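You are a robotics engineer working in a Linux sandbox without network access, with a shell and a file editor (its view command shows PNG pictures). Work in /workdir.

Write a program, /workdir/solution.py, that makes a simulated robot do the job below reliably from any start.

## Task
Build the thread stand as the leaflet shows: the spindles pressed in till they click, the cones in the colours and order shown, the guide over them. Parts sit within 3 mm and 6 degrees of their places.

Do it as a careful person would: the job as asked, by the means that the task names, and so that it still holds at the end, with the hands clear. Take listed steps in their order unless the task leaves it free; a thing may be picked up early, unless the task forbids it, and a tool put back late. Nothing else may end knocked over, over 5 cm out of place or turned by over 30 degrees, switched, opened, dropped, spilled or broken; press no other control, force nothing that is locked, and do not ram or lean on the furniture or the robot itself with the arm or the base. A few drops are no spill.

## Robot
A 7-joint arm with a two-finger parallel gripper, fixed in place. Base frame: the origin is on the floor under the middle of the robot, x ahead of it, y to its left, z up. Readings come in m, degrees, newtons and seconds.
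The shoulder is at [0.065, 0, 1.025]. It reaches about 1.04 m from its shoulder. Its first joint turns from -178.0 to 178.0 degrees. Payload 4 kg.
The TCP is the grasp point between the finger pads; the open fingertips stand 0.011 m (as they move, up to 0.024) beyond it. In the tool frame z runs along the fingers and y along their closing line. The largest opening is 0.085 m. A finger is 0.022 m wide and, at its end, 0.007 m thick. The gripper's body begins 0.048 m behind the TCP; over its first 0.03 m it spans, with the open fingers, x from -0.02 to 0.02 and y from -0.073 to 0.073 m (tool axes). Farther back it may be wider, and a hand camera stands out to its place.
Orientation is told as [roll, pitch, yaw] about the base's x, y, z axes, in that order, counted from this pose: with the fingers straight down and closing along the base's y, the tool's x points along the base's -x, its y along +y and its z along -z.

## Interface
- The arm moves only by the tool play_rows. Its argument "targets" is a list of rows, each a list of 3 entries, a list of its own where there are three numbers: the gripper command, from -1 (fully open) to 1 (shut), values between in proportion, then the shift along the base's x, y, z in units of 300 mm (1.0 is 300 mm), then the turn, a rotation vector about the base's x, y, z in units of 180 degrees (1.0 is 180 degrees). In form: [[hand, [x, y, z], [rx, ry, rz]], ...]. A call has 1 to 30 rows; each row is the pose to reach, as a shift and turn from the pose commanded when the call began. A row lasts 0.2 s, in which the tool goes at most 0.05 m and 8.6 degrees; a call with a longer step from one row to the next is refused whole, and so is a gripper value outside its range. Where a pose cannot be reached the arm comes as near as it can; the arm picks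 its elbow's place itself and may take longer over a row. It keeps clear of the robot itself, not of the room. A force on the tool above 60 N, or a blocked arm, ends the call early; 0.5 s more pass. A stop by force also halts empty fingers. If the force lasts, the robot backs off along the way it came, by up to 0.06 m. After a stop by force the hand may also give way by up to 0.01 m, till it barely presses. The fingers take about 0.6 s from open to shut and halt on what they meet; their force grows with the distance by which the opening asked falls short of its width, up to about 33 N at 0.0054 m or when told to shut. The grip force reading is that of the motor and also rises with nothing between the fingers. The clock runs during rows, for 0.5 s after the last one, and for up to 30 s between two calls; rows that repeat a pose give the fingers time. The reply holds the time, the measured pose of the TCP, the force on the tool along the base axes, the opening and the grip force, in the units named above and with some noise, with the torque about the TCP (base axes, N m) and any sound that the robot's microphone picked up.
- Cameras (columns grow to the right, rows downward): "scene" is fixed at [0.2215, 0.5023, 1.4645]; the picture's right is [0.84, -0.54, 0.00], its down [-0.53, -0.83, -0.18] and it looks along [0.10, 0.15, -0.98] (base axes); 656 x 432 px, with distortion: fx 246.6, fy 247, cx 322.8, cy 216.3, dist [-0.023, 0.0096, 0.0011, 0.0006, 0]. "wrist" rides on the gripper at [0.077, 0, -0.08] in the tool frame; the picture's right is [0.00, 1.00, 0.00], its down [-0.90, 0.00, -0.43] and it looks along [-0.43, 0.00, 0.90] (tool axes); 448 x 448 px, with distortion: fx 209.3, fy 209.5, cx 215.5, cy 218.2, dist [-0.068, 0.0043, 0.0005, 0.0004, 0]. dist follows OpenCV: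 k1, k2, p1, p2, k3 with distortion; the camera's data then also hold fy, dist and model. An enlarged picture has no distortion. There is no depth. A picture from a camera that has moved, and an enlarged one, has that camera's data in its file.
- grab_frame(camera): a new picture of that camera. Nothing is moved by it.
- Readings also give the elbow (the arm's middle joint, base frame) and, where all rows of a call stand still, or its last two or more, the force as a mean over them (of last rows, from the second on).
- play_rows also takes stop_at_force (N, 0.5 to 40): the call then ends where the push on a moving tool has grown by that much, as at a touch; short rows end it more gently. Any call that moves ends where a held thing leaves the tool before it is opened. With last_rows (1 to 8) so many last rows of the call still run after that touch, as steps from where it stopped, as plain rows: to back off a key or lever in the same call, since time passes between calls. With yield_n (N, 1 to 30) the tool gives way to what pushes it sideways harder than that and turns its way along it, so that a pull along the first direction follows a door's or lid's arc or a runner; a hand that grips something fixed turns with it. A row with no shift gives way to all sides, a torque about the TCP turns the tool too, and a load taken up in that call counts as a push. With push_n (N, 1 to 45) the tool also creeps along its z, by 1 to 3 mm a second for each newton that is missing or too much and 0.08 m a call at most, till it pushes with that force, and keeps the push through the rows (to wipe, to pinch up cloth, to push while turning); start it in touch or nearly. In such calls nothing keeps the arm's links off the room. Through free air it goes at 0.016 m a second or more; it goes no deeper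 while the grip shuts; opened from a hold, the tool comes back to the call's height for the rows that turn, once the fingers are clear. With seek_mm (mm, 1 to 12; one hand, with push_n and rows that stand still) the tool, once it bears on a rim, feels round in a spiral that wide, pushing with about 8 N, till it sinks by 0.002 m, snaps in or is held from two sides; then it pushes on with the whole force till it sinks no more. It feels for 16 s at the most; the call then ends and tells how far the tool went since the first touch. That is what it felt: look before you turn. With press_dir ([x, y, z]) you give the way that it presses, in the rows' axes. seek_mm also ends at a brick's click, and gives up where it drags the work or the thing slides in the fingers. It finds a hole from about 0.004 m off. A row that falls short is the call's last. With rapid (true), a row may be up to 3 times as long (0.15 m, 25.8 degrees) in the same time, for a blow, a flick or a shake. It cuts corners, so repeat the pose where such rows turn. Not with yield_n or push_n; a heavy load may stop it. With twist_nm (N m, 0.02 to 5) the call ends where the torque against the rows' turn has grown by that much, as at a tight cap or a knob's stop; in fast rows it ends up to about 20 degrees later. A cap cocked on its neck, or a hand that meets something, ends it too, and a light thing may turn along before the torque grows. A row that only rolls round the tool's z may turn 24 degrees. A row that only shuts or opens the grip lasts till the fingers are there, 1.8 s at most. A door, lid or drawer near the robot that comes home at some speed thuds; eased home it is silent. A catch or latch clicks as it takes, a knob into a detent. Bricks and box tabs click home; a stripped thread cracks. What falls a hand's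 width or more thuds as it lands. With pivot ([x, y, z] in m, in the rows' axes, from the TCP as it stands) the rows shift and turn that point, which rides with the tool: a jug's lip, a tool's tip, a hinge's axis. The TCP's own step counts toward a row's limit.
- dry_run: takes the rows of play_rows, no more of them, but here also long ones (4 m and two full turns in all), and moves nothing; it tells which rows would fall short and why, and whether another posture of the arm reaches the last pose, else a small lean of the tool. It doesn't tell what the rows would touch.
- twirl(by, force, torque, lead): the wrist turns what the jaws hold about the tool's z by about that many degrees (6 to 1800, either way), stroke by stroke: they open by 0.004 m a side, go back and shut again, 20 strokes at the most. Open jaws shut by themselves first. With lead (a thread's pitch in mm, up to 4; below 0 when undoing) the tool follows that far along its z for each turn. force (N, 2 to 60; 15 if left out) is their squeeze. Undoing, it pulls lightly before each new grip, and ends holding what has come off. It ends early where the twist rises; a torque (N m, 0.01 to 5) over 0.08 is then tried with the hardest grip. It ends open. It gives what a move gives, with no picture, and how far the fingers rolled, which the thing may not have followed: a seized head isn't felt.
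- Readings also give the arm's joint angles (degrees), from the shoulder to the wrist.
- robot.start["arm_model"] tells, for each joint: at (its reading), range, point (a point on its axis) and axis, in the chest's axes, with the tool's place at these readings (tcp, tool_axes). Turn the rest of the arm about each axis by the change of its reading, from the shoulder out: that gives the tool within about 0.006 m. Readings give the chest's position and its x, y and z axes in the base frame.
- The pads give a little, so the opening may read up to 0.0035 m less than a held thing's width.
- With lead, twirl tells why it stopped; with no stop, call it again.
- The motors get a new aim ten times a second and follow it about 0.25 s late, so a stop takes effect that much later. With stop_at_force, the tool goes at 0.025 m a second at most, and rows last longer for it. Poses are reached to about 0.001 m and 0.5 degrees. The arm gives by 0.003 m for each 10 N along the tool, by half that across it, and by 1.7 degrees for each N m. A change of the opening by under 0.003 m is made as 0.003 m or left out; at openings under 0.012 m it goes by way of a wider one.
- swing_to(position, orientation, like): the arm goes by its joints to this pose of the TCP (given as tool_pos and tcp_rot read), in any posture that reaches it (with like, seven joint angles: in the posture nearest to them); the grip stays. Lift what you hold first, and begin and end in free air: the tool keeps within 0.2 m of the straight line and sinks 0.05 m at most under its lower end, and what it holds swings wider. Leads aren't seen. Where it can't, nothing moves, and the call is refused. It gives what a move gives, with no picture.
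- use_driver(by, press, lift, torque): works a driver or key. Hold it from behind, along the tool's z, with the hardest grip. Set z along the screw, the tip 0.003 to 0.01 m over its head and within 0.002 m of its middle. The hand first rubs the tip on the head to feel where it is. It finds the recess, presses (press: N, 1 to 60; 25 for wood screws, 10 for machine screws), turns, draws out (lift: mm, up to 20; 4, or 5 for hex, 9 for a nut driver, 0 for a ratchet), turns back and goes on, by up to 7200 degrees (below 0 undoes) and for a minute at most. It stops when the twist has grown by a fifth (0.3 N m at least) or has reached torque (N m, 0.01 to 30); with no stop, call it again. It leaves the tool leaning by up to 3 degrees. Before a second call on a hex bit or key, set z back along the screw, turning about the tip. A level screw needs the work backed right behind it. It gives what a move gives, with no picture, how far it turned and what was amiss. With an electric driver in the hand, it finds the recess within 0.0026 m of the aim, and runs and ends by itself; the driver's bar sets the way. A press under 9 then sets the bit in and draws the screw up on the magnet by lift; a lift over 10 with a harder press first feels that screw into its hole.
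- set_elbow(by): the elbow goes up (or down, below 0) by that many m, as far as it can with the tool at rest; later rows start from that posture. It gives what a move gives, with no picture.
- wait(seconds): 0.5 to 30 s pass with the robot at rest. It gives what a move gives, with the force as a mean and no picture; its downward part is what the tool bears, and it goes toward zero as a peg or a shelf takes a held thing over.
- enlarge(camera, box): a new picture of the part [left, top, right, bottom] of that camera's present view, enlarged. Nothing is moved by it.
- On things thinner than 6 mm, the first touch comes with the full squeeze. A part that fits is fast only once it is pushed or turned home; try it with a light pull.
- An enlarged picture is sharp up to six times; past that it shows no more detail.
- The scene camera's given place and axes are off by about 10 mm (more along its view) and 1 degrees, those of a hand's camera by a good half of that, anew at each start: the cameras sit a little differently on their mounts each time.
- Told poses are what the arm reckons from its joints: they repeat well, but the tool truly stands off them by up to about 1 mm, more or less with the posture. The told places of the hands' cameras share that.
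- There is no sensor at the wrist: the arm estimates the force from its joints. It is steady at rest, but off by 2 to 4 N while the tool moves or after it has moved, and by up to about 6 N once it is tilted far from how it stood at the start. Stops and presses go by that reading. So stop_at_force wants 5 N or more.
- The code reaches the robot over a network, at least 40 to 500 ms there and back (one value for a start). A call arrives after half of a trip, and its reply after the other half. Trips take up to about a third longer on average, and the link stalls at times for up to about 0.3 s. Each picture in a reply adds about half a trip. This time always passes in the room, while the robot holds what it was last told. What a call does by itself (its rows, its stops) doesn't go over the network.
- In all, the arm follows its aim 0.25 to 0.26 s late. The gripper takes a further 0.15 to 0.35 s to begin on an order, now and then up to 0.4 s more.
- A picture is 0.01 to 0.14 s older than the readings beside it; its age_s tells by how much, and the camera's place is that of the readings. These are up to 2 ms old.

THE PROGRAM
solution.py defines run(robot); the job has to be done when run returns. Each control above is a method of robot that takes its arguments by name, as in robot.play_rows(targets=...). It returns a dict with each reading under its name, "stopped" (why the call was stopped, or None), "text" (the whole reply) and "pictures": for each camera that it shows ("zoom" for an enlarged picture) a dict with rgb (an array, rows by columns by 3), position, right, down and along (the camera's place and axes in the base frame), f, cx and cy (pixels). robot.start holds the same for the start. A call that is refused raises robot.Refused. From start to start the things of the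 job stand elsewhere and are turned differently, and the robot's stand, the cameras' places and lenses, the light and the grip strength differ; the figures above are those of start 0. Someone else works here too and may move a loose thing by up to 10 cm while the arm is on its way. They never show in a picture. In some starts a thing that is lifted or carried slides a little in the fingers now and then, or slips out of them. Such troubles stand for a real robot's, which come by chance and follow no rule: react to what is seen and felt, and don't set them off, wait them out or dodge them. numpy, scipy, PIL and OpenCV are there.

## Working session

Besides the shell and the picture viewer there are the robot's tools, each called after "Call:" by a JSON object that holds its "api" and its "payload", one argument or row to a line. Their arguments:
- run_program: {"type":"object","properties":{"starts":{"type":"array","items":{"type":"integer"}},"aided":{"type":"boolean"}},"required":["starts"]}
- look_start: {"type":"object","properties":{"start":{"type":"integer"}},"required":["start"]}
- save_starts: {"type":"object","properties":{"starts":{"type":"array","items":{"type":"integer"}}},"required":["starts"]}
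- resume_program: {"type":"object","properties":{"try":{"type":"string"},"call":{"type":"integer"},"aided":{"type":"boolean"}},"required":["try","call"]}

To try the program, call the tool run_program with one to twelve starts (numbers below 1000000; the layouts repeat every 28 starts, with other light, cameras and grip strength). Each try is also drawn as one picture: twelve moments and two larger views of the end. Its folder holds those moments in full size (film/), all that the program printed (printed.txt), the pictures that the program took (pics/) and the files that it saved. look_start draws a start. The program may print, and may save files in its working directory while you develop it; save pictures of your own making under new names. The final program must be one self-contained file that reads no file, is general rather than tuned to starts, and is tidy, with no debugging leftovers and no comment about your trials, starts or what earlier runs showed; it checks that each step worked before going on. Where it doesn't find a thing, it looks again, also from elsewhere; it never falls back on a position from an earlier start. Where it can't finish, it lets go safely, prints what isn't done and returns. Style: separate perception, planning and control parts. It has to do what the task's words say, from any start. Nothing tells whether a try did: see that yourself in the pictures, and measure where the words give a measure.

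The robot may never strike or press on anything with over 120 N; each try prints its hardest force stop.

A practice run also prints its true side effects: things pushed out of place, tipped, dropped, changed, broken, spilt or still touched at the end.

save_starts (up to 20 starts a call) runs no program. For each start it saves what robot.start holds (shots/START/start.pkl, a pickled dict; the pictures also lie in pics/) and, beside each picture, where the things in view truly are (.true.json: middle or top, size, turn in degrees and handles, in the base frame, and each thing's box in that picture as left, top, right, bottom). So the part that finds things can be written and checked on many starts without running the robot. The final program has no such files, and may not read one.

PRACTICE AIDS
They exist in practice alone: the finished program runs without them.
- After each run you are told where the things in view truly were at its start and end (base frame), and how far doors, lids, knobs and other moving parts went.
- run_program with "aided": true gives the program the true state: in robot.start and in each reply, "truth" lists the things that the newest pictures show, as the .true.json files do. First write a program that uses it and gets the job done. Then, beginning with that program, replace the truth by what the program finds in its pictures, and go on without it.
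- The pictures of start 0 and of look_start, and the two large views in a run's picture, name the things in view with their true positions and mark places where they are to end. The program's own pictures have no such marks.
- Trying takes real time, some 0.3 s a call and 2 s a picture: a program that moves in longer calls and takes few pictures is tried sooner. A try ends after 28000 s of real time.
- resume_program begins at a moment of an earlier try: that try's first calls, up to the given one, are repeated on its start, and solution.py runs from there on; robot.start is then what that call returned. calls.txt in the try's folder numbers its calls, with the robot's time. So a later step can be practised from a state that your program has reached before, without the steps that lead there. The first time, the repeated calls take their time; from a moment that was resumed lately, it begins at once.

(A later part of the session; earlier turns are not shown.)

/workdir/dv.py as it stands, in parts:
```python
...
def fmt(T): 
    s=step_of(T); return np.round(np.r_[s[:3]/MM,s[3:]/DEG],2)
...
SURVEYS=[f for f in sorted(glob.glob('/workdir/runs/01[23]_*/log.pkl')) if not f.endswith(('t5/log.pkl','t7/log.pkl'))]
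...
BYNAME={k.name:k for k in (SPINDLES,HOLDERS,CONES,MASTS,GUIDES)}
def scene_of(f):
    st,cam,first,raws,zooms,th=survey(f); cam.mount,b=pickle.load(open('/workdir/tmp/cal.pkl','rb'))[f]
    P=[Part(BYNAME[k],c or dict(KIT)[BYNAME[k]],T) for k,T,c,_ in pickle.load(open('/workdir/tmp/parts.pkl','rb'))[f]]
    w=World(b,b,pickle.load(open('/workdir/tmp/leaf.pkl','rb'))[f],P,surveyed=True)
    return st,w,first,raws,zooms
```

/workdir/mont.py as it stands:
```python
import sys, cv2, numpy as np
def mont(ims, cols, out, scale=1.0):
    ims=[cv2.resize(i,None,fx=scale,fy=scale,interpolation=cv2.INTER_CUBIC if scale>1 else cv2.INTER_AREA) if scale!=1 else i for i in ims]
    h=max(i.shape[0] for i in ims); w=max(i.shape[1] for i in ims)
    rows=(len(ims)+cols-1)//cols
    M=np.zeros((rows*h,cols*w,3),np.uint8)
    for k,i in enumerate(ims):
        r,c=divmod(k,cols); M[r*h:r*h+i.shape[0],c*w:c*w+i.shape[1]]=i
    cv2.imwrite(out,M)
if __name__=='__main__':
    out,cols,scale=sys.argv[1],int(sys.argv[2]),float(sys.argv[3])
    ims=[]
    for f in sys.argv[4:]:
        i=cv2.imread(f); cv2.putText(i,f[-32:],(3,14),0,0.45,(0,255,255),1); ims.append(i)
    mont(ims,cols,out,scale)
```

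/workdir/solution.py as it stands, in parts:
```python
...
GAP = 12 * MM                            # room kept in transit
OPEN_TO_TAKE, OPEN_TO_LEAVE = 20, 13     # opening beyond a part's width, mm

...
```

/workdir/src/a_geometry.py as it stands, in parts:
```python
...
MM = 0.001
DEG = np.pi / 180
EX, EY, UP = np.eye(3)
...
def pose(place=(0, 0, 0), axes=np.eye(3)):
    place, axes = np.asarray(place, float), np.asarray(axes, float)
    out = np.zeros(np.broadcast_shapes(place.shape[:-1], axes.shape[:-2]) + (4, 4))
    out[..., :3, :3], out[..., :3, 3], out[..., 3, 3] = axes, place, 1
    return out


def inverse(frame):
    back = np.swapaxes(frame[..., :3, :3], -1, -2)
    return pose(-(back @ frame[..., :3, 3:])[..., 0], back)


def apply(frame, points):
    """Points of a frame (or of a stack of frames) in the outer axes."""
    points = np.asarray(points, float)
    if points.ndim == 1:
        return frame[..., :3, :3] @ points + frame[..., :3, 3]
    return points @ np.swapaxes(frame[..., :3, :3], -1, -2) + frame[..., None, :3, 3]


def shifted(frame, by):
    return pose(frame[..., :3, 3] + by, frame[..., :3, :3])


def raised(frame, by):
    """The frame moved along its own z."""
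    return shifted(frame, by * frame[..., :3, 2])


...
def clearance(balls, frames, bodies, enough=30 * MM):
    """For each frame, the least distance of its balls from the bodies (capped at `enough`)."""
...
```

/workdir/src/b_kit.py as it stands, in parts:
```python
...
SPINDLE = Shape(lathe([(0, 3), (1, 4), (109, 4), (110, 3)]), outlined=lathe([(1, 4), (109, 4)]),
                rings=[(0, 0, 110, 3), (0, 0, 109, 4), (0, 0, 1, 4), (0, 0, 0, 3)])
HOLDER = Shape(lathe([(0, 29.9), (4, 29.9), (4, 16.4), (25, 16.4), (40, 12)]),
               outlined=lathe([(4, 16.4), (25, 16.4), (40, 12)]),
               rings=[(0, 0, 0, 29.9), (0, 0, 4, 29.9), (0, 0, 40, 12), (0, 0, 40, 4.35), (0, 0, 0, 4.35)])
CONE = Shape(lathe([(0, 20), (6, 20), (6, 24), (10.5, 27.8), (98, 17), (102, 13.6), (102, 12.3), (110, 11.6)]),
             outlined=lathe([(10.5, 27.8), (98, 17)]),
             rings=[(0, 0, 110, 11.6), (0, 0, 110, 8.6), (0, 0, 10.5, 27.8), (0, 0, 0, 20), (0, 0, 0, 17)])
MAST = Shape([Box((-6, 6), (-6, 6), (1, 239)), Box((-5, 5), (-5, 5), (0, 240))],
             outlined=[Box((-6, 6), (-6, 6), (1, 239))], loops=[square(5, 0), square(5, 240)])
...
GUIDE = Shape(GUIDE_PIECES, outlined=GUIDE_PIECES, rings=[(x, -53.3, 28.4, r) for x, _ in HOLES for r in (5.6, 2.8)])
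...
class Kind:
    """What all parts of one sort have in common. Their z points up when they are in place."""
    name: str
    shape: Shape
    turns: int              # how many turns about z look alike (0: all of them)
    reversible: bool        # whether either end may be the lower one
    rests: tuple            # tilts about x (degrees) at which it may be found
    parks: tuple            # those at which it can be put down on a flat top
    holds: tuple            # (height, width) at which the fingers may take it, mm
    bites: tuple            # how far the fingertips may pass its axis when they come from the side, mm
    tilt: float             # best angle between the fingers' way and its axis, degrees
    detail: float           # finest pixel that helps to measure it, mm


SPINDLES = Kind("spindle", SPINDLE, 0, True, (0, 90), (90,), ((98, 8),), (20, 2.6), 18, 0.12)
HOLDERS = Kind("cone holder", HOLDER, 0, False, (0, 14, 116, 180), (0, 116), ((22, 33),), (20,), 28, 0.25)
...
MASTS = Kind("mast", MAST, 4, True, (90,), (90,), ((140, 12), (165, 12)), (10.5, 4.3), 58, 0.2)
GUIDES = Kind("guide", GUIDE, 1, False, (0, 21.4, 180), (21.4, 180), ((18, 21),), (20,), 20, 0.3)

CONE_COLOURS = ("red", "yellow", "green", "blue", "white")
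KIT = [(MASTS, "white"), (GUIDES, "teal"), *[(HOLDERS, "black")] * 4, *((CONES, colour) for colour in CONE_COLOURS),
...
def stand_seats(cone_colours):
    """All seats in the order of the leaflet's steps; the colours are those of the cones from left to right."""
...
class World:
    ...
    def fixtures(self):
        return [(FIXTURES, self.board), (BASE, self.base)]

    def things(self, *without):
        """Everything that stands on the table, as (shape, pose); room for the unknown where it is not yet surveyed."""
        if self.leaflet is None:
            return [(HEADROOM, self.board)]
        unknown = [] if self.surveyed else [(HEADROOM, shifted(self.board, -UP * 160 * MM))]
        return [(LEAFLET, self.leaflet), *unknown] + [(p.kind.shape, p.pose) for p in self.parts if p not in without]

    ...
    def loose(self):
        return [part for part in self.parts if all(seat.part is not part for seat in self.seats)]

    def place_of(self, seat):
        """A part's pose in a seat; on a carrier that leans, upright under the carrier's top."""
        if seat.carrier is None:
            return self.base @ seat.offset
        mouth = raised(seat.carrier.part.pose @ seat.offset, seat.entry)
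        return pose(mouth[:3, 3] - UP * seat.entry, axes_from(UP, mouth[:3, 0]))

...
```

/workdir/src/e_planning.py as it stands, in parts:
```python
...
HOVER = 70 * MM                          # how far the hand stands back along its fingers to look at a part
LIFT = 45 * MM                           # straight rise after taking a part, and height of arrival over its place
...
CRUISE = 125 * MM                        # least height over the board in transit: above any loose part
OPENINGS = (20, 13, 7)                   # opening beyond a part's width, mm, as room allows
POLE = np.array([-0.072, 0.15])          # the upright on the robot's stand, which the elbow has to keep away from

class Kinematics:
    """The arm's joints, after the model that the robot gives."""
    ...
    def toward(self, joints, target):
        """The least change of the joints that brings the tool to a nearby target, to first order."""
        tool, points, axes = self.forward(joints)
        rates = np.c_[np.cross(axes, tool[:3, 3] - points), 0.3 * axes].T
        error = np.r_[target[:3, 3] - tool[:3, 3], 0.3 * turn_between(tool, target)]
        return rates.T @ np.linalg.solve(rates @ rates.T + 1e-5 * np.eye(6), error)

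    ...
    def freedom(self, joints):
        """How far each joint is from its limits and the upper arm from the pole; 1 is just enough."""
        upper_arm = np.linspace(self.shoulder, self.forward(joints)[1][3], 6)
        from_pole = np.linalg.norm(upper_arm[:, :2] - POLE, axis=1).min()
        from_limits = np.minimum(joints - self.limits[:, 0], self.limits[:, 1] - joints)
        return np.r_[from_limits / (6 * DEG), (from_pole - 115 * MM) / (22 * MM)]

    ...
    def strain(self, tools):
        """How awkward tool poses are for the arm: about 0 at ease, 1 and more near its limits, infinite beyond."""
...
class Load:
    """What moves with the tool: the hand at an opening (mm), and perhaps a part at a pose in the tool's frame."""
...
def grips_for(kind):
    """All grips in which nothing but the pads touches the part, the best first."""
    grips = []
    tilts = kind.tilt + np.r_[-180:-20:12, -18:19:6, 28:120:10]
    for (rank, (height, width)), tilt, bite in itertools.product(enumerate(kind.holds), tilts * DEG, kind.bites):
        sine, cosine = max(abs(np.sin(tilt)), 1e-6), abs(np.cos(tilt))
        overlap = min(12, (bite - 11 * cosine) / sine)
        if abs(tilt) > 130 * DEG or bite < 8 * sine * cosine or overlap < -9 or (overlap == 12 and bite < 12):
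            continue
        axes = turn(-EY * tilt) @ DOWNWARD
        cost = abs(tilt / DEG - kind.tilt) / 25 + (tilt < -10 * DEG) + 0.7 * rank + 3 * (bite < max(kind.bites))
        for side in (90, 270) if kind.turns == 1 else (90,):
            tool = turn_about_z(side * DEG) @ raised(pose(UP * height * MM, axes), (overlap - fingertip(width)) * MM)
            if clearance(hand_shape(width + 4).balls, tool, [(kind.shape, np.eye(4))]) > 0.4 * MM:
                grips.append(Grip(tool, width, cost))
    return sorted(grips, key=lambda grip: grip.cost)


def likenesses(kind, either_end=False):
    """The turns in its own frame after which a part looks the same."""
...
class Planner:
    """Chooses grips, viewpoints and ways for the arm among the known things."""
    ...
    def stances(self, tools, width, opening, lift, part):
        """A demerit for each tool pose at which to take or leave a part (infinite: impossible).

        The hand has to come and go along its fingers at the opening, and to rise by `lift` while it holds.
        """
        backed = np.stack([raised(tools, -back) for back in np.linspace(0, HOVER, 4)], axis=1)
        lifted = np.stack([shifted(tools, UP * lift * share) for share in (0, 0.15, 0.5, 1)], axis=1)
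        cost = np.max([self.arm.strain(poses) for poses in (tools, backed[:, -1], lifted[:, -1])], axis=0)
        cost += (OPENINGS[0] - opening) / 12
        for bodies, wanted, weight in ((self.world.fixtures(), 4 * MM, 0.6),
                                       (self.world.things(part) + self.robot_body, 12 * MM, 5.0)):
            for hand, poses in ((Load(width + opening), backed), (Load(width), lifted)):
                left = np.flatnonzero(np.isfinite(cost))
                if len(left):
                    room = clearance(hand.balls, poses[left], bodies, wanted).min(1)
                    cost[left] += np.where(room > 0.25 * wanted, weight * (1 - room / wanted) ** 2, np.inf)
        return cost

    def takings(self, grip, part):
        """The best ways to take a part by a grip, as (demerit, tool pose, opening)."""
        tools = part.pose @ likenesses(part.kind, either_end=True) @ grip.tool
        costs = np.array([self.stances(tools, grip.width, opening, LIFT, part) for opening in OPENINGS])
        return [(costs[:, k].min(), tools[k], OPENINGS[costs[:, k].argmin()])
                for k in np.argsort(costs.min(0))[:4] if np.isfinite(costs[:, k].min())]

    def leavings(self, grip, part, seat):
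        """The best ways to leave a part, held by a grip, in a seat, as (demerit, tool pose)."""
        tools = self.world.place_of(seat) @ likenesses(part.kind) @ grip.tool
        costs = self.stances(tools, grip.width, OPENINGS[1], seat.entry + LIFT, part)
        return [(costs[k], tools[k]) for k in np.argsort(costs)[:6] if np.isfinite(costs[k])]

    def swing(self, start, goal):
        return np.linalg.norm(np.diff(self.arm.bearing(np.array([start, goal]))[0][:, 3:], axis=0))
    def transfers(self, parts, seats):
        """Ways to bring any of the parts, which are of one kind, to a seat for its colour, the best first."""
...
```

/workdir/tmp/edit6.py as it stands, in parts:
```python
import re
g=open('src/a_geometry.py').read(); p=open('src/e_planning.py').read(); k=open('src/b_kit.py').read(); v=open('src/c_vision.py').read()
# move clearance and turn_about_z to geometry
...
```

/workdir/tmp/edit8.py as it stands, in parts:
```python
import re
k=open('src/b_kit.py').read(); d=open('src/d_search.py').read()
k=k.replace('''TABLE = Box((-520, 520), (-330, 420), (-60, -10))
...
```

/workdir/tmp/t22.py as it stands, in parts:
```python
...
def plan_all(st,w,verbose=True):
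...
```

```bash
cd /workdir && cat > tmp/t23.py <<'E'
from dv import *
from g_job import *
f=[f for f in SURVEYS if f.endswith(sys.argv[1]+'/log.pkl')][0]
st,w,first,raws,zooms=scene_of(f)
K=Kinematics(st); P=Planner(K,w); w.seats=stand_seats(['white','red','yellow','blue'])
kind=BYNAME[sys.argv[2]]; col=sys.argv[3]
for s in w.seats:
    if s.kind is kind and s.colour==col: seat=s; continue
    if s.kind in (MASTS,GUIDES): continue
    s.part=[p for p in w.loose() if p.kind is s.kind and p.colour==s.colour][0]; s.part.pose=w.place_of(s)
part=[p for p in w.loose() if p.kind is kind and p.colour==col][0]
print('robot in board',apply(inverse(w.board),K.shoulder)/MM,'leaflet',fmt(inverse(w.board)@w.leaflet),'part',apply(inverse(w.board),part.middle)/MM,(inverse(w.board)@part.pose)[:3,2])
def why(tools,width,lift):
    backed=np.stack([raised(tools,-b) for b in np.linspace(0,HOVER,4)],1); lifted=np.stack([shifted(tools,UP*lift*s) for s in (0,.15,.5,1)],1)
    return np.c_[K.strain(tools),K.strain(backed[:,-1]),K.strain(lifted[:,-1]),clearance(Load(width+13).balls,backed,w.fixtures()).min(1)/MM,clearance(Load(width+13).balls,backed,w.things(part)+P.robot_body).min(1)/MM,clearance(Load(width).balls,lifted,w.things(part)+P.robot_body).min(1)/MM]
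for g in grips_for(kind)[:int(sys.argv[4])]:
    tilt=np.degrees(np.arctan2(g.tool[1,2],-g.tool[2,2]))
    A=why(part.pose@likenesses(kind,True)@g.tool,g.width,LIFT); B=why(w.place_of(seat)@likenesses(kind)@g.tool,g.width,seat.entry+LIFT)
    a=A[np.argmax(A[:,3:].min(1).clip(max=8)-np.minimum(A[:,:3].max(1),5))]; b=B[np.argmax(B[:,3:].min(1).clip(max=8)-np.minimum(B[:,:3].max(1),5))]
    print('tilt %.0f z %.0f c%.1f'%(tilt,g.tool[2,3]/MM,g.cost),'take',a.round(1),'leave',b.round(1))
E
./py tmp/t23.py start0 mast white 14; ./py tmp/t23.py start8 mast white 14;  ./py tmp/t23.py start0 cone red 40
```

```text
robot in board [ 246.5  -560.54  274.4 ] leaflet [ 7.27 86.78 -4.51  0.13 -0.    0.72] part [ -0.16 -91.93  14.08] [-1.  0. -0.]
tilt 58 z 150 c0.0 take [0.1 0.3 0.1 2.8 2.4 3.4] leave [ 0.   0.1  0.  30.  27.9 29. ]
tilt 52 z 152 c0.2 take [ 0.6  0.5  0.6  2.9 -3.3  7.1] leave [ 0.  0.  0. 30. 30. 30.]
tilt 64 z 148 c0.2 take [ 0.1  0.1  0.1  2.8 -1.5 -2.4] leave [ 0.1  0.2  0.1 30.  27.1 30. ]
tilt 46 z 154 c0.5 take [ 0.6  0.5  0.6  2.9 -8.6  1.1] leave [ 0.1  0.   0.  30.  30.  30. ]
tilt 70 z 146 c0.5 take [ 0.1  0.1  0.1  2.8 -6.2 -5.7] leave [ 0.1  0.2  0.2 30.  23.6 26.6]
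tilt 58 z 175 c0.7 take [ 0.5  0.5  0.5  3.  -7.2 -5.4] leave [ 0.   0.1  0.  30.  30.  30. ]
tilt 40 z 156 c0.7 take [ 0.6  0.5  0.6  2.8 -8.6 -4.9] leave [ 0.1  0.   0.  30.  30.  30. ]
tilt 76 z 144 c0.7 take [ 0.1  0.1  0.1  2.8 -4.8 -3.6] leave [ 0.2  0.3  0.2 30.  20.7 22.7]
tilt 52 z 177 c0.9 take [  0.5   0.5   0.5   3.  -10.5  -9.4] leave [ 0.  0.  0. 30. 30. 30.]
tilt 64 z 173 c0.9 take [ 0.5  0.5  0.5  3.  -3.8  1. ] leave [ 0.1  0.2  0.1 30.  30.  30. ]
tilt 34 z 158 c1.0 take [  0.5   0.5   0.5  -1.9 -12.8 -10. ] leave [ 0.  0.  0. 30. 30. 30.]
tilt 86 z 141 c1.1 take [ 0.1  0.1  0.1  2.8 -6.8 -6.2] leave [ 0.4  0.6  0.4 30.  14.3 15.3]
tilt 46 z 179 c1.2 take [  0.5   0.4   0.5   2.9  -9.4 -10. ] leave [ 0.1  0.   0.  30.  30.  30. ]
tilt 70 z 171 c1.2 take [0.5 0.5 0.5 3.  3.2 8.3] leave [ 0.1  0.3  0.2 30.  30.  30. ]
robot in board [ 296.89 -565.82  273.21] leaflet [ 5.91 91.8  -3.08  0.01  0.12  0.47] part [ -0.04 -91.65  13.44] [-1.  0. -0.]
tilt 58 z 150 c0.0 take [ 0.7  0.6  0.7  2.8 -3.1 -2.4] leave [ 0.   0.1  0.  30.  27.9 29. ]
tilt 52 z 152 c0.2 take [ 0.7  0.6  0.7  2.8 -9.9  2.6] leave [ 0.   0.1  0.  30.  30.  30. ]
tilt 64 z 148 c0.2 take [ 0.7  0.6  0.7  2.8 -7.8 -8.3] leave [ 0.   0.1  0.  30.  23.8 25.4]
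tilt 46 z 154 c0.5 take [  0.7   0.6   0.7   2.7 -15.8  -1.9] leave [ 0.   0.1  0.  30.  30.  30. ]
tilt 70 z 146 c0.5 take [  0.1   0.3   0.1   2.7 -14.  -13.6] leave [ 0.   0.1  0.  30.  20.1 22.3]
tilt 58 z 175 c0.7 take [  0.6   0.6   0.6   2.8 -12.6 -10.3] leave [ 0.   0.1  0.  30.  30.  30. ]
tilt 40 z 156 c0.7 take [  0.7   0.6   0.7   2.7 -13.8  -8.1] leave [ 0.  0.  0. 30. 30. 30.]
tilt 76 z 144 c0.7 take [  0.1   0.1   0.1   2.7 -12.6 -11.1] leave [ 0.   0.1  0.  30.  17.3 20.2]
tilt 52 z 177 c0.9 take [  0.6   0.6   0.6   2.8 -16.9 -15.5] leave [ 0.   0.1  0.  30.  30.  30. ]
tilt 64 z 173 c0.9 take [  0.6   0.6   0.6   2.9 -10.8  -3.2] leave [ 0.   0.1  0.  30.  30.  30. ]
tilt 34 z 158 c1.0 take [  0.7   0.6   0.7  -0.8 -16.8 -13.4] leave [ 0.  0.  0. 30. 30. 30.]
tilt 86 z 141 c1.1 take [  0.1   0.1   0.1   2.7 -14.8 -13.9] leave [ 0.   0.2  0.  30.  10.2 11.6]
tilt 46 z 179 c1.2 take [  0.6   0.5   0.6   2.8 -14.6 -15.2] leave [ 0.   0.1  0.  30.  30.  30. ]
tilt 70 z 171 c1.2 take [ 0.6  0.6  0.6  2.9 -1.7  4.6] leave [ 0.   0.1  0.  30.  30.  30. ]
robot in board [ 246.5  -560.54  274.4 ] leaflet [ 7.27 86.78 -4.51  0.13 -0.    0.72] part [-254.62  157.08    9.36] [ 0.14  0.98 -0.15]
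tilt 20 z 90 c0.0 take [  inf   inf   inf -39.4  -0.8   3.1] leave [ 0.   0.   0.  30.   8.9 10.5]
tilt 14 z 90 c0.2 take [  inf   inf   inf -37.9  -9.  -10.2] leave [ 0.   0.   0.  30.  11.2 11. ]
tilt 26 z 89 c0.2 take [  inf   inf   inf -34.9   8.1   7.8] leave [ 0.1  0.1  0.1 30.  11.9 10.8]
tilt 8 z 90 c0.5 take [  inf   inf   inf -40.4  -1.7  -0.9] leave [ 0.   0.   0.  30.   8.5 10.2]
tilt 32 z 89 c0.5 take [  inf   inf   inf -25.9  15.8  15.7] leave [ 0.1  0.1  0.1 30.   9.1  9.9]
tilt 20 z 71 c0.7 take [  inf   inf   inf -37.7 -11.9 -10.6] leave [ 0.1  0.1  0.1 28.9 10.  10.1]
tilt 2 z 91 c0.7 take [  inf   inf   inf -56.4 -10.1 -10.5] leave [ 0.   0.   0.1 30.  12.  10.9]
tilt 38 z 88 c0.7 take [  inf   inf   inf -21.5  18.1  18.9] leave [ 0.1  0.1  0.1 30.  10.5 10.1]
tilt 14 z 72 c0.9 take [  inf   inf   inf -38.7  10.9  -7.4] leave [ 0.   0.   0.  30.   8.2  8.3]
tilt 26 z 71 c0.9 take [  inf   inf   inf -32.3   7.7  -1.6] leave [ 0.1  0.1  0.1 28.1 11.3 11. ]
tilt -4 z 91 c1.0 take [  inf   inf   inf -50.1  -9.4  -9.1] leave [ 0.3  0.3  0.6 30.  15.4 10.9]
tilt 48 z 87 c1.1 take [ inf  inf  inf -2.7  5.7 11.5] leave [ 0.   0.1  0.  30.   9.8 10.7]
tilt 8 z 72 c1.2 take [  inf   inf   inf -38.2  -7.9  -2.1] leave [ 0.   0.   0.  30.   9.9 12.2]
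tilt 32 z 70 c1.2 take [  inf   inf   inf -24.4  -9.5  -9. ] leave [ 0.1  0.1  0.1 28.1  6.4  6.2]
tilt 2 z 72 c1.4 take [  inf   inf   inf -56.2 -10.1  -9.4] leave [ 0.   0.   0.1 30.  12.1 12.2]
tilt 38 z 70 c1.4 take [  inf   inf   inf -21.6   7.2  11.9] leave [ 0.1  0.1  0.  30.   0.3  4.9]
tilt 58 z 86 c1.5 take [ inf  inf  inf  0.7  6.8 11.7] leave [ 0.1  0.2  0.  30.   9.9 10.8]
tilt -4 z 72 c1.7 take [  inf   inf   inf -49.3  -9.4  -7.3] leave [ 0.2  0.2  0.4 30.  17.2 12.2]
tilt 48 z 69 c1.8 take [ inf  inf  inf -0.4  8.2 13. ] leave [ 0.   0.1  0.  30.   4.1  8. ]
tilt 68 z 84 c1.9 take [ inf  inf  inf  1.3  8.3 12.2] leave [ 0.1  0.4  0.1 30.  10.8 11. ]
tilt 58 z 67 c2.2 take [ inf  inf  inf  3.6  9.6 13.5] leave [ 0.1  0.3  0.  30.   8.  10.7]
tilt 78 z 82 c2.3 take [ inf  inf  inf  2.3  2.2 -3.7] leave [ 0.1  0.4  0.2 30.  12.5 11.2]
tilt -16 z 90 c2.4 take [  inf   inf   inf -12.1   6.2   6.4] leave [ 0.4  0.4  0.5 30.  15.5 10.9]
tilt 68 z 66 c2.6 take [ inf  inf  inf  4.2 11.3  4.9] leave [ 0.1  0.4  0.1 30.   9.  12.2]
tilt 88 z 80 c2.7 take [ inf  inf  inf -4.8 12.5  2.1] leave [ 0.3  0.6  0.2 30.  12.2 11.3]
tilt -28 z 89 c2.9 take [inf inf inf 1.7 2.1 6.5] leave [ 0.4  0.4  0.4 30.  15.2 10.8]
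tilt 78 z 64 c3.0 take [ inf  inf  inf -3.7 14.6  2.6] leave [ 0.1  0.4  0.2 30.   8.5 12.2]
tilt 98 z 79 c3.1 take [ inf  inf  inf -3.1  8.4  3.2] leave [ 0.5  0.6  0.4  2.4 -6.2 -6.2]
tilt -16 z 72 c3.1 take [ inf  inf  inf -9.5  9.5  9.3] leave [ 0.4  0.4  0.4 30.  15.6 12.3]
tilt -40 z 88 c3.4 take [ inf  inf  inf  0.8  5.2 10.2] leave [ 0.4  0.4  0.4 30.   7.5  7.8]
tilt 88 z 62 c3.4 take [ inf  inf  inf -2.4  7.3  2.8] leave [ 0.3  0.5  0.2 24.8  8.1  9.4]
tilt 108 z 77 c3.5 take [ inf  inf  inf -4.5  5.9  3.3] leave [  1.3   1.4   1.  -41.2 -38.9 -38.9]
tilt -28 z 71 c3.6 take [inf inf inf 4.5 5.  8. ] leave [ 0.4  0.4  0.4 30.   8.8  8.8]
tilt 98 z 61 c3.8 take [ inf  inf  inf -0.7  6.1  4.1] leave [  0.6   0.8   0.6  -3.6 -21.9 -21.9]
tilt -52 z 87 c3.9 take [ inf  inf  inf  0.6  6.  11.5] leave [ 1.4  1.4  1.4 30.  10.3 10.7]
tilt 118 z 75 c3.9 take [ inf  inf  inf -5.9  4.7  4.4] leave [  inf   inf   inf -69.6 -20.3 -34. ]
tilt -40 z 70 c4.1 take [ inf  inf  inf  3.7  7.3 12.8] leave [ 1.4  1.3  1.4 30.   1.   5.5]
tilt 108 z 59 c4.2 take [ inf  inf  inf -2.1  6.2  5.9] leave [  1.3   1.4   1.1 -51.8 -45.3 -45.3]
tilt 128 z 73 c4.3 take [ inf  inf  inf -6.9  5.1  5. ] leave [  inf   inf   inf -67.9 -40.9 -47.8]
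tilt -64 z 85 c4.4 take [ inf  inf  inf  1.   6.  -3.9] leave [ 1.4  1.6  1.4 30.  10.3 10.9]
```

```bash
cd /workdir && python3 - <<'E'
p='src/b_kit.py'; s=open(p).read()
i=s.index('SPINDLES = Kind('); k=s.index('CONE_COLOURS = ')
s=s[:i]+'''SPINDLES = Kind("spindle", SPINDLE, turns=0, reversible=True, rests=(0, 90), parks=(90,),
                holds=((98, 8, 0),), bites=(20, 2.6), tilt=18, detail=0.12)
HOLDERS = Kind("cone holder", HOLDER, turns=0, reversible=False, rests=(0, 14, 116, 180), parks=(0, 116),
               holds=((22, 33, 0),), bites=(20, 10), tilt=28, detail=0.25)
CONES = Kind("cone", CONE, turns=0, reversible=False, rests=(0, 97), parks=(0, 97),
             holds=((80, 41, 0), (62, 45, 0.7), (42, 50, 1.5)), bites=(20, 9), tilt=20, detail=0.6)
MASTS = Kind("mast", MAST, turns=4, reversible=True, rests=(90,), parks=(90,),
             holds=((140, 12, 0), (152, 12, 0.1), (164, 12, 0.4), (125, 12, 0.4)), bites=(10.5, 4.3), tilt=58, detail=0.2)
GUIDES = Kind("guide", GUIDE, turns=1, reversible=False, rests=(0, 21.4, 180), parks=(21.4, 180),
              holds=((18, 21, 0),), bites=(20, 9), tilt=20, detail=0.3)

'''+s[k:]
s=s.replace("holds: tuple            # (height, width) at which the fingers may take it, mm","holds: tuple            # height and width (mm) at which the fingers may take it, each with a demerit")
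open(p,'w').write(s)
p='src/e_planning.py'; s=open(p).read()
s=s.replace("np.r_[-180:-20:12, -18:19:6, 28:120:10]","np.r_[-210:-20:12, -18:19:6, 28:140:10]")
s=s.replace("for (rank, (height, width)), tilt, bite in itertools.product(enumerate(kind.holds), tilts * DEG, kind.bites):","for (height, width, demerit), tilt, bite in itertools.product(kind.holds, tilts * DEG, kind.bites):")
s=s.replace("abs(tilt) > 130 * DEG","abs(tilt) > 155 * DEG").replace("+ 0.7 * rank +","+ demerit +")
s=s.replace('''OPENINGS = (20, 13, 7)                   # opening beyond a part's width, mm, as room allows
''','''OPEN_TO_LEAVE = 13                       # opening beyond a part's width, mm
''')
s=s.replace('''POLE = np''','''# Ways to come at a part: opening beyond its width and offset along the closing line (mm), and a demerit.
CENTRED = ((20, 0, 0), (13, 0, 0.6), (7, 0, 1.1))
OFF_CENTRE = ((25, 9, 1.0), (25, -9, 1.0))
POLE = np''')
s=s.replace('''        cost += (OPENINGS[0] - opening) / 12
''','')
s=s.replace('''        """The best ways to take a part by a grip, as (demerit, tool pose, opening)."""
        tools = part.pose @ likenesses(part.kind, either_end=True) @ grip.tool
        costs = np.array([self.stances(tools, grip.width, opening, LIFT, part) for opening in OPENINGS])
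        return [(costs[:, k].min(), tools[k], OPENINGS[costs[:, k].argmin()])
                for k in np.argsort(costs.min(0))[:4] if np.isfinite(costs[:, k].min())]
''','''        """The best ways to take a part by a grip, as (demerit, tool pose, opening).

        A lying part may be taken off centre: the closing fingers then push it clear of its neighbours.
        """
        centred = part.pose @ likenesses(part.kind, either_end=True) @ grip.tool
        openings, offsets, demerits = np.transpose(CENTRED + OFF_CENTRE * bool(abs(part.pose[2, 2]) < 0.3))
        tools = centred @ pose(np.outer(offsets, EY) * MM)[:, None]
        costs = demerits[:, None] + [self.stances(poses, grip.width, opening, LIFT, part)
                                     for poses, opening in zip(tools, openings)]
        best = costs.argmin(0)
        return [(costs[best[k], k], tools[best[k], k], openings[best[k]])
                for k in np.argsort(costs.min(0))[:4] if np.isfinite(costs[best[k], k])]
''')
s=s.replace("OPENINGS[1]","OPEN_TO_LEAVE")
open(p,'w').write(s)
E
cat > tmp/t24.py <<'E'
from t22 import *
import e_planning
# why does the arm fail to follow?
old=Kinematics.follow
def follow(self,joints,tools):
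    r=old(self,joints,tools)
    if r is None:
        least=np.minimum(self.freedom(joints)-.1,1)
        for tool in tools:
            step=self.toward(joints,tool); joints=joints+step; joints=joints+self.toward(joints,tool)
            if (self.freedom(joints)<least).any(): CNT[int(np.argmin(self.freedom(joints)-least))]+=1; break
            if np.abs(step).max()>28*DEG: CNT['step%d'%np.abs(step).argmax()]+=1; break
    return r
Kinematics.follow=follow
for f in SURVEYS[int(sys.argv[1]):int(sys.argv[2])]:
    CNT=Counter(); st,w,first,raws,zooms=scene_of(f)
    print(f[14:-8],' | '.join(x for x in plan_all(st,w) if not x.startswith('stes')),dict(CNT),flush=True)
E
(PYTHONPATH=tmp timeout 570 ./py tmp/t24.py 0 7 > tmp/o1 2>&1 &  PYTHONPATH=tmp timeout 570 ./py tmp/t24.py 7 14 > tmp/o2 2>&1; wait); cat tmp/o1 tmp/o2
```

```text
Traceback (most recent call last):
  File "/workdir/tmp/t24.py", line 1, in <module>
    from t22 import *
  File "/workdir/tmp/t22.py", line 2, in <module>
    from dv import *
  File "/workdir/dv.py", line 1, in <module>
    import sys,pickle,cv2,time,json,numpy as np
ModuleNotFoundError: No module named 'cv2'
Traceback (most recent call last):
  File "/workdir/tmp/t24.py", line 1, in <module>
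    from t22 import *
  File "/workdir/tmp/t22.py", line 2, in <module>
    from dv import *
  File "/workdir/dv.py", line 1, in <module>
    import sys,pickle,cv2,time,json,numpy as np
ModuleNotFoundError: No module named 'cv2'
```

```bash
cd /workdir && (timeout 570 ./py tmp/t24.py 0 7 > tmp/o1 2>&1 & timeout 570 ./py tmp/t24.py 7 14 > tmp/o2 2>&1; wait); cat tmp/o1 tmp/o2
```

```text
012_start0 blac c0.5 34/34 4s | blac c1.0 34/34HUB 3s | blac c1.2 44/34 2s | blac c1.5 34/34 1s | whic c0.0 20/20 2s | bluc c0.1 20/20 2s | yelc c0.1 20/20 1s | FAIL cone red 0 [-262.5   103.28   17.6   -83.97   56.51   37.63] 39s | whim c3.0 20/70 o25 n1 3s | teag c2.4 20/20 1s {7: 11, 5: 10}
012_start18 blac c0.6 34/34 4s | blac c1.1 34/34 n2 4s | blac c1.2 28/28 2s | blac c1.7 28/28 1s | yelc c0.0 20/20 2s | bluc c0.1 20/20 1s | whic c0.3 26/26 1s | redc c0.8 32/32 1s | whim c3.0 32/58 o25 n1 3s | teag c2.7 46/26 1s {7: 112, 'step0': 2}
012_start22 blac c0.6 36/34 3s | blac c0.8 34/34 3s | blac c1.0 36/34 2s | blac c1.7 34/34HUB 1s | bluc c0.1 20/20 3s | redc c0.1 20/20 2s | yelc c0.5 26/26 1s | whic c0.7 32/32 1s | whim c4.0 26/64 o25 5s | teag c2.1 20/20 1s {'step0': 1, 'step2': 13}
012_start6 blac c0.5 34/34 4s | blac c0.6 34/34HUB 3s | blac c1.3 37/28 2s | blac c1.6 40/40 1s | yelc c0.1 20/20 2s | whic c0.0 20/20 1s | bluc c0.1 20/20 1s | redc(PARK) c13.6 45/43 o25 n1 60s | redc c2.5 39/58 n1 2s | whim c5.5 26/64 o25 n1 7s | teag(PARK) c3.8 0/1 11s | teag c2.4 41/20 1s {7: 97, 3: 4, 5: 16, 'step0': 4, 'step4': 5, 6: 4, 'step2': 2, 'step6': 21}
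013_start1 blac c0.5 34/34 4s | blac c0.7 21/34 n1HUB 3s | blac c1.4 40/40HUB 3s | blac c1.5 28/28 1s | redc c0.0 20/20 3s | bluc c0.1 20/20 3s | whic c0.1 20/20 2s | yelc c0.1 20/20 1s | whim c3.4 26/64 o25 3s | teag c2.7 20/20 1s {7: 33, 'step0': 7, 'step6': 26, 5: 4}
013_start10 blac c0.5 34/34 4s | blac c0.6 34/34 n1HUB 4s | blac c1.5 35/28 n3 3s | blac c1.9 40/40 1s | whic c0.1 20/20HUB 4s | bluc c0.1 20/20 2s | yelc c0.2 20/20 2s | redc c0.7 28/32 1s | whim c3.4 26/64 o25 3s | teag c2.8 14/14 1s {7: 104, 'step6': 6, 'step0': 3}
013_start11 blac c0.5 34/34 4s | blac c0.6 34/34HUB 3s | blac c1.3 34/28 2s | blac c1.6 34/34 1s | whic c0.0 20/20 3s | bluc c0.1 20/20 2s | redc c0.1 20/20 1s | yelc c0.1 20/20 1s | whim c3.0 20/70 o25 n1 2s | teag c2.6 20/20 1s {7: 32, 5: 10, 3: 1}
013_start14 blac c0.8 34/34 n2 7s | blac c1.1 34/34 n8HUB 11s | blac c1.3 46/34 2s | blac c1.7 34/34 n1HUB 1s | whic c0.0 20/20 3s | bluc c0.1 20/20 2s | yelc c0.1 20/20 1s | redc c0.4 20/20 1s | whim c8.4 20/70 o25 6s | teag c2.5 6/14 1s {7: 523, 'step6': 4, 'step0': 6, 5: 2}
013_start2 blac c0.5 34/34 4s | blac c1.0 34/34 3s | blac c1.1 28/28 2s | blac c1.4 28/28 1s | yelc c0.0 20/20 2s | bluc c0.1 20/20 1s | whic c0.2 20/20 1s | redc c0.6 26/26 1s | whim c4.0 26/64 o25 7s | teag c3.1 38/38 n1HUB 2s {7: 115, 'step4': 4, 'step6': 11}
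013_start27 blac c0.5 34/34 4s | blac c0.7 34/34HUB 4s | blac c1.5 34/34 n2 3s | blac c1.7 34/34HUB 1s | whic c0.0 20/20HUB 3s | bluc c0.1 20/20 2s | yelc c0.2 20/20 1s | redc(PARK) c13.0 42/41 o25 79s | redc c2.1 49/48 1s | whim(PARK) c20.7 2/2 o7 69s | whim c4.6 20/70 n5 2s | teag(PARK) c3.7 1/1 11s | teag c3.6 35/14 n1 1s {7: 132, 'step0': 2, 3: 1, 'step6': 3, 5: 44}
013_start3 blac c0.5 34/34 4s | blac c1.0 34/34HUB 4s | blac c1.1 28/28 2s | blac c1.5 28/28 1s | whic c0.0 20/20 3s | bluc c0.0 20/20 2s | yelc c0.1 20/20 1s | redc c0.7 28/32 1s | whim c3.3 26/64 o25 n2 3s | teag c2.7 26/26HUB 1s {7: 84, 5: 8, 'step6': 2}
013_start4 blac c0.5 34/34 4s | blac c0.6 22/34 n1HUB 3s | blac c1.4 46/40 n3 3s | blac c1.7 34/34HUB 2s | redc c0.0 20/20 4s | yelc c0.1 20/20HUB 3s | whic c0.1 20/20 2s | bluc c0.2 20/20HUB 1s | whim c3.3 26/64 o25 3s | teag c2.8 14/14 1s {7: 75, 'step6': 13, 'step0': 10, 6: 8, 4: 40}
013_start8 blac c0.7 25/34 3s | blac c1.0 34/34 n1HUB 4s | blac c1.1 34/34 2s | blac c1.3 47/34 1s | whic c0.0 20/20 3s | bluc c0.0 20/20 2s | yelc c0.1 20/20 1s | redc c0.4 26/26 1s | whim c8.9 20/70 o25 5s | teag c2.4 20/20 1s {7: 67}
013_start9 blac c0.5 34/34 4s | blac c0.5 25/34HUB 3s | blac c1.4 40/40HUB 2s | blac c1.6 28/28 1s | whic c0.0 20/20 3s | bluc c0.1 20/20 2s | yelc c0.2 20/20 1s | redc(PARK) c9.2 42/41 71s | redc c3.6 29/68 n2 2s | whim c5.9 26/64 o25 n1HUB 9s | teag c2.7 20/20 1s {7: 75, 5: 16, 'step2': 3, 'step0': 5, 6: 16, 'step6': 18, 'step4': 26}
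```

```bash
cd /workdir && cat > tmp/t25.py <<'E'
from dv import *
from g_job import *
for name in sys.argv[1:]:
    f=[f for f in SURVEYS if f.endswith(name+'/log.pkl')][0]
    st,w,first,raws,zooms=scene_of(f)
    K=Kinematics(st); P=Planner(K,w); w.seats=stand_seats(['white','red','yellow','blue'])
    for s in w.seats:
        if s.kind is MASTS: seat=s
        if s.kind in (MASTS,GUIDES): continue
        s.part=[p for p in w.loose() if p.kind is s.kind and p.colour==s.colour][0]; s.part.pose=w.place_of(s)
    part=[p for p in w.loose() if p.kind is MASTS][0]; guide=[p for p in w.loose() if p.kind is GUIDES][0]
    print(name,'guide',fmt(inverse(w.base)@guide.pose),'robot',apply(inverse(w.board),K.shoulder)/MM)
    for way in P.transfers([part],[seat])[:7]:
        backed=np.stack([raised(way.take,-b) for b in np.linspace(0,HOVER,4)]); lifted=np.stack([shifted(way.take,UP*LIFT*s) for s in (0,.15,.5,1)])
        L=Load(12+way.opening).balls; cones=[(p.kind.shape,p.pose) for p in w.parts if p.kind is CONES]
        t=inverse(w.base)@way.take
        print('  c%.1f g%.1f'%(way.cost,way.grip.cost),'o',way.opening,'at',(t[:3,3]/MM).round(),'z',t[:3,2],'cam',t[:3,0].round(1),'strain %.1f %.1f'%(K.strain(way.take),K.strain(way.leave)),'cones',(clearance(L,backed,cones)/MM).round(),(clearance(Load(12).balls,lifted,cones)/MM).round(),'guide',(clearance(L,backed,[(GUIDE,guide.pose)])/MM).round(),'fix',(clearance(L,backed,w.fixtures()).min()/MM).round(1))
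E
./py tmp/t25.py start0 start8 start14 start27
```

```text
start0 guide [  -0.23 -142.32    6.19   -0.11    0.05   -0.05] robot [ 246.5  -560.54  274.4 ]
  c2.8 g0.3 o 25.0 at [ -40. -102.   30.] z [ 0.44  0.05 -0.9 ] cam [-0.9  0.  -0.4] strain 0.1 0.1 cones [12.  7. 12. 19.] [12. 13. 13. 18.] guide [11. 20. 30. 30.] fix 2.9
  c3.0 g0.9 o 25.0 at [ -50. -102.   30.] z [ 0.34  0.05 -0.94] cam [-0.9  0.  -0.3] strain 0.1 0.1 cones [11.  9. 14. 19.] [14. 14. 14. 20.] guide [22. 30. 30. 30.] fix 2.9
  c3.0 g0.3 o 25.0 at [ -40. -102.   30.] z [ 0.44  0.05 -0.9 ] cam [-0.9  0.  -0.4] strain 0.1 0.0 cones [12.  7. 12. 19.] [12. 13. 13. 18.] guide [11. 20. 30. 30.] fix 2.9
  c3.2 g0.9 o 25.0 at [ -50. -102.   30.] z [ 0.34  0.05 -0.94] cam [-0.9  0.  -0.3] strain 0.1 0.1 cones [11.  9. 14. 19.] [14. 14. 14. 20.] guide [22. 30. 30. 30.] fix 2.9
  c3.3 g0.3 o 25.0 at [  40. -102.   30.] z [-0.44  0.05 -0.9 ] cam [ 0.9  0.  -0.4] strain 0.6 0.0 cones [11.  7. 13. 19.] [12. 13. 12. 18.] guide [11. 20. 30. 30.] fix 3.1
  c3.4 g0.3 o 25.0 at [  40. -102.   30.] z [-0.44  0.05 -0.9 ] cam [ 0.9  0.  -0.4] strain 0.6 0.1 cones [11.  7. 13. 19.] [12. 13. 12. 18.] guide [11. 20. 30. 30.] fix 3.1
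  c3.5 g0.9 o 25.0 at [  50. -102.   30.] z [-0.34  0.05 -0.94] cam [ 0.9  0.  -0.3] strain 0.6 0.1 cones [12. 10. 15. 20.] [14. 15. 14. 20.] guide [22. 30. 30. 30.] fix 3.2
start8 guide [  -0.26 -141.8     5.57   -0.12    0.     -0.08] robot [ 296.89 -565.82  273.21]
  c8.9 g3.9 o 25.0 at [  52. -100.   36.] z [-0.34 -0.03 -0.94] cam [ 0.9 -0.  -0.3] strain 0.6 0.0 cones [ 6.  3.  9. 14.] [ 8.  9.  9. 18.] guide [24. 30. 30. 30.] fix 10.1
  c9.2 g3.9 o 25.0 at [  52. -100.   36.] z [-0.34 -0.03 -0.94] cam [ 0.9 -0.  -0.3] strain 0.6 0.1 cones [ 6.  3.  9. 14.] [ 8.  9.  9. 18.] guide [24. 30. 30. 30.] fix 10.1
  c9.9 g4.1 o 25.0 at [ -50. -100.   36.] z [ 0.24 -0.03 -0.97] cam [-1.  -0.  -0.2] strain 0.1 0.1 cones [ 5.  8. 14. 19.] [ 4.  5.  7. 15.] guide [23. 30. 30. 30.] fix 10.0
  c9.9 g4.1 o 25.0 at [ -50. -100.   36.] z [ 0.24 -0.03 -0.97] cam [-1.  -0.  -0.2] strain 0.1 0.0 cones [ 5.  8. 14. 19.] [ 4.  5.  7. 15.] guide [23. 30. 30. 30.] fix 10.0
  c10.7 g4.1 o 25.0 at [  49. -100.   36.] z [-0.24 -0.03 -0.97] cam [ 1.  -0.  -0.2] strain 0.6 0.0 cones [ 4.  8. 14. 19.] [ 4.  5.  7. 15.] guide [24. 30. 30. 30.] fix 10.2
  c10.9 g4.1 o 25.0 at [  49. -100.   36.] z [-0.24 -0.03 -0.97] cam [ 1.  -0.  -0.2] strain 0.6 0.1 cones [ 4.  8. 14. 19.] [ 4.  5.  7. 15.] guide [24. 30. 30. 30.] fix 10.2
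  c15.2 g9.1 o 25.0 at [  41. -100.   36.] z [-0.37 -0.03 -0.93] cam [-0.9  0.   0.4] strain 0.1 0.6 cones [ 4.  7. 11. 16.] [ 5.  5.  7. 15.] guide [13. 23. 30. 30.] fix 10.1
start14 guide [  43.95 -149.65   -0.15   -7.74    0.06    1.  ] robot [ 245.14 -510.37  273.76]
  c8.4 g3.9 o 25.0 at [ -52. -101.   36.] z [ 0.34 -0.03 -0.94] cam [-0.9 -0.  -0.3] strain 0.1 0.1 cones [ 6.  3.  9. 14.] [ 8.  9.  9. 18.] guide [30. 30. 30. 30.] fix 10.0
  c9.3 g3.9 o 25.0 at [ -52. -101.   36.] z [ 0.34 -0.03 -0.94] cam [-0.9 -0.  -0.3] strain 0.1 0.4 cones [ 6.  3.  9. 14.] [ 8.  9.  9. 18.] guide [30. 30. 30. 30.] fix 10.0
  c9.4 g3.9 o 25.0 at [  52. -101.   36.] z [-0.34 -0.03 -0.94] cam [ 0.9 -0.  -0.3] strain 0.6 0.1 cones [ 6.  3.  9. 13.] [ 9.  9. 10. 18.] guide [ 4. 14. 30. 30.] fix 9.7
  c9.6 g4.1 o 25.0 at [ -50. -101.   36.] z [ 0.24 -0.03 -0.97] cam [-1.  -0.  -0.2] strain 0.1 0.2 cones [ 5.  9. 14. 19.] [ 4.  5.  8. 16.] guide [30. 30. 30. 30.] fix 10.0
  c10.1 g3.9 o 25.0 at [  52. -101.   36.] z [-0.34 -0.03 -0.94] cam [ 0.9 -0.  -0.3] strain 0.6 0.4 cones [ 6.  3.  9. 13.] [ 9.  9. 10. 18.] guide [ 4. 14. 30. 30.] fix 9.7
  c10.6 g4.1 o 25.0 at [ -50. -101.   36.] z [ 0.24 -0.03 -0.97] cam [-1.  -0.  -0.2] strain 0.1 0.5 cones [ 5.  9. 14. 19.] [ 4.  5.  8. 16.] guide [30. 30. 30. 30.] fix 10.0
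  c11.3 g4.1 o 25.0 at [  49. -101.   36.] z [-0.24 -0.03 -0.97] cam [ 1.  -0.  -0.2] strain 0.6 0.2 cones [ 5.  8. 14. 19.] [ 4.  5.  7. 16.] guide [ 3. 13. 30. 30.] fix 9.8
start27 guide [  12.85 -181.54    2.48    0.53   30.13  175.77] robot [ 197.07 -561.37  274.48]
```

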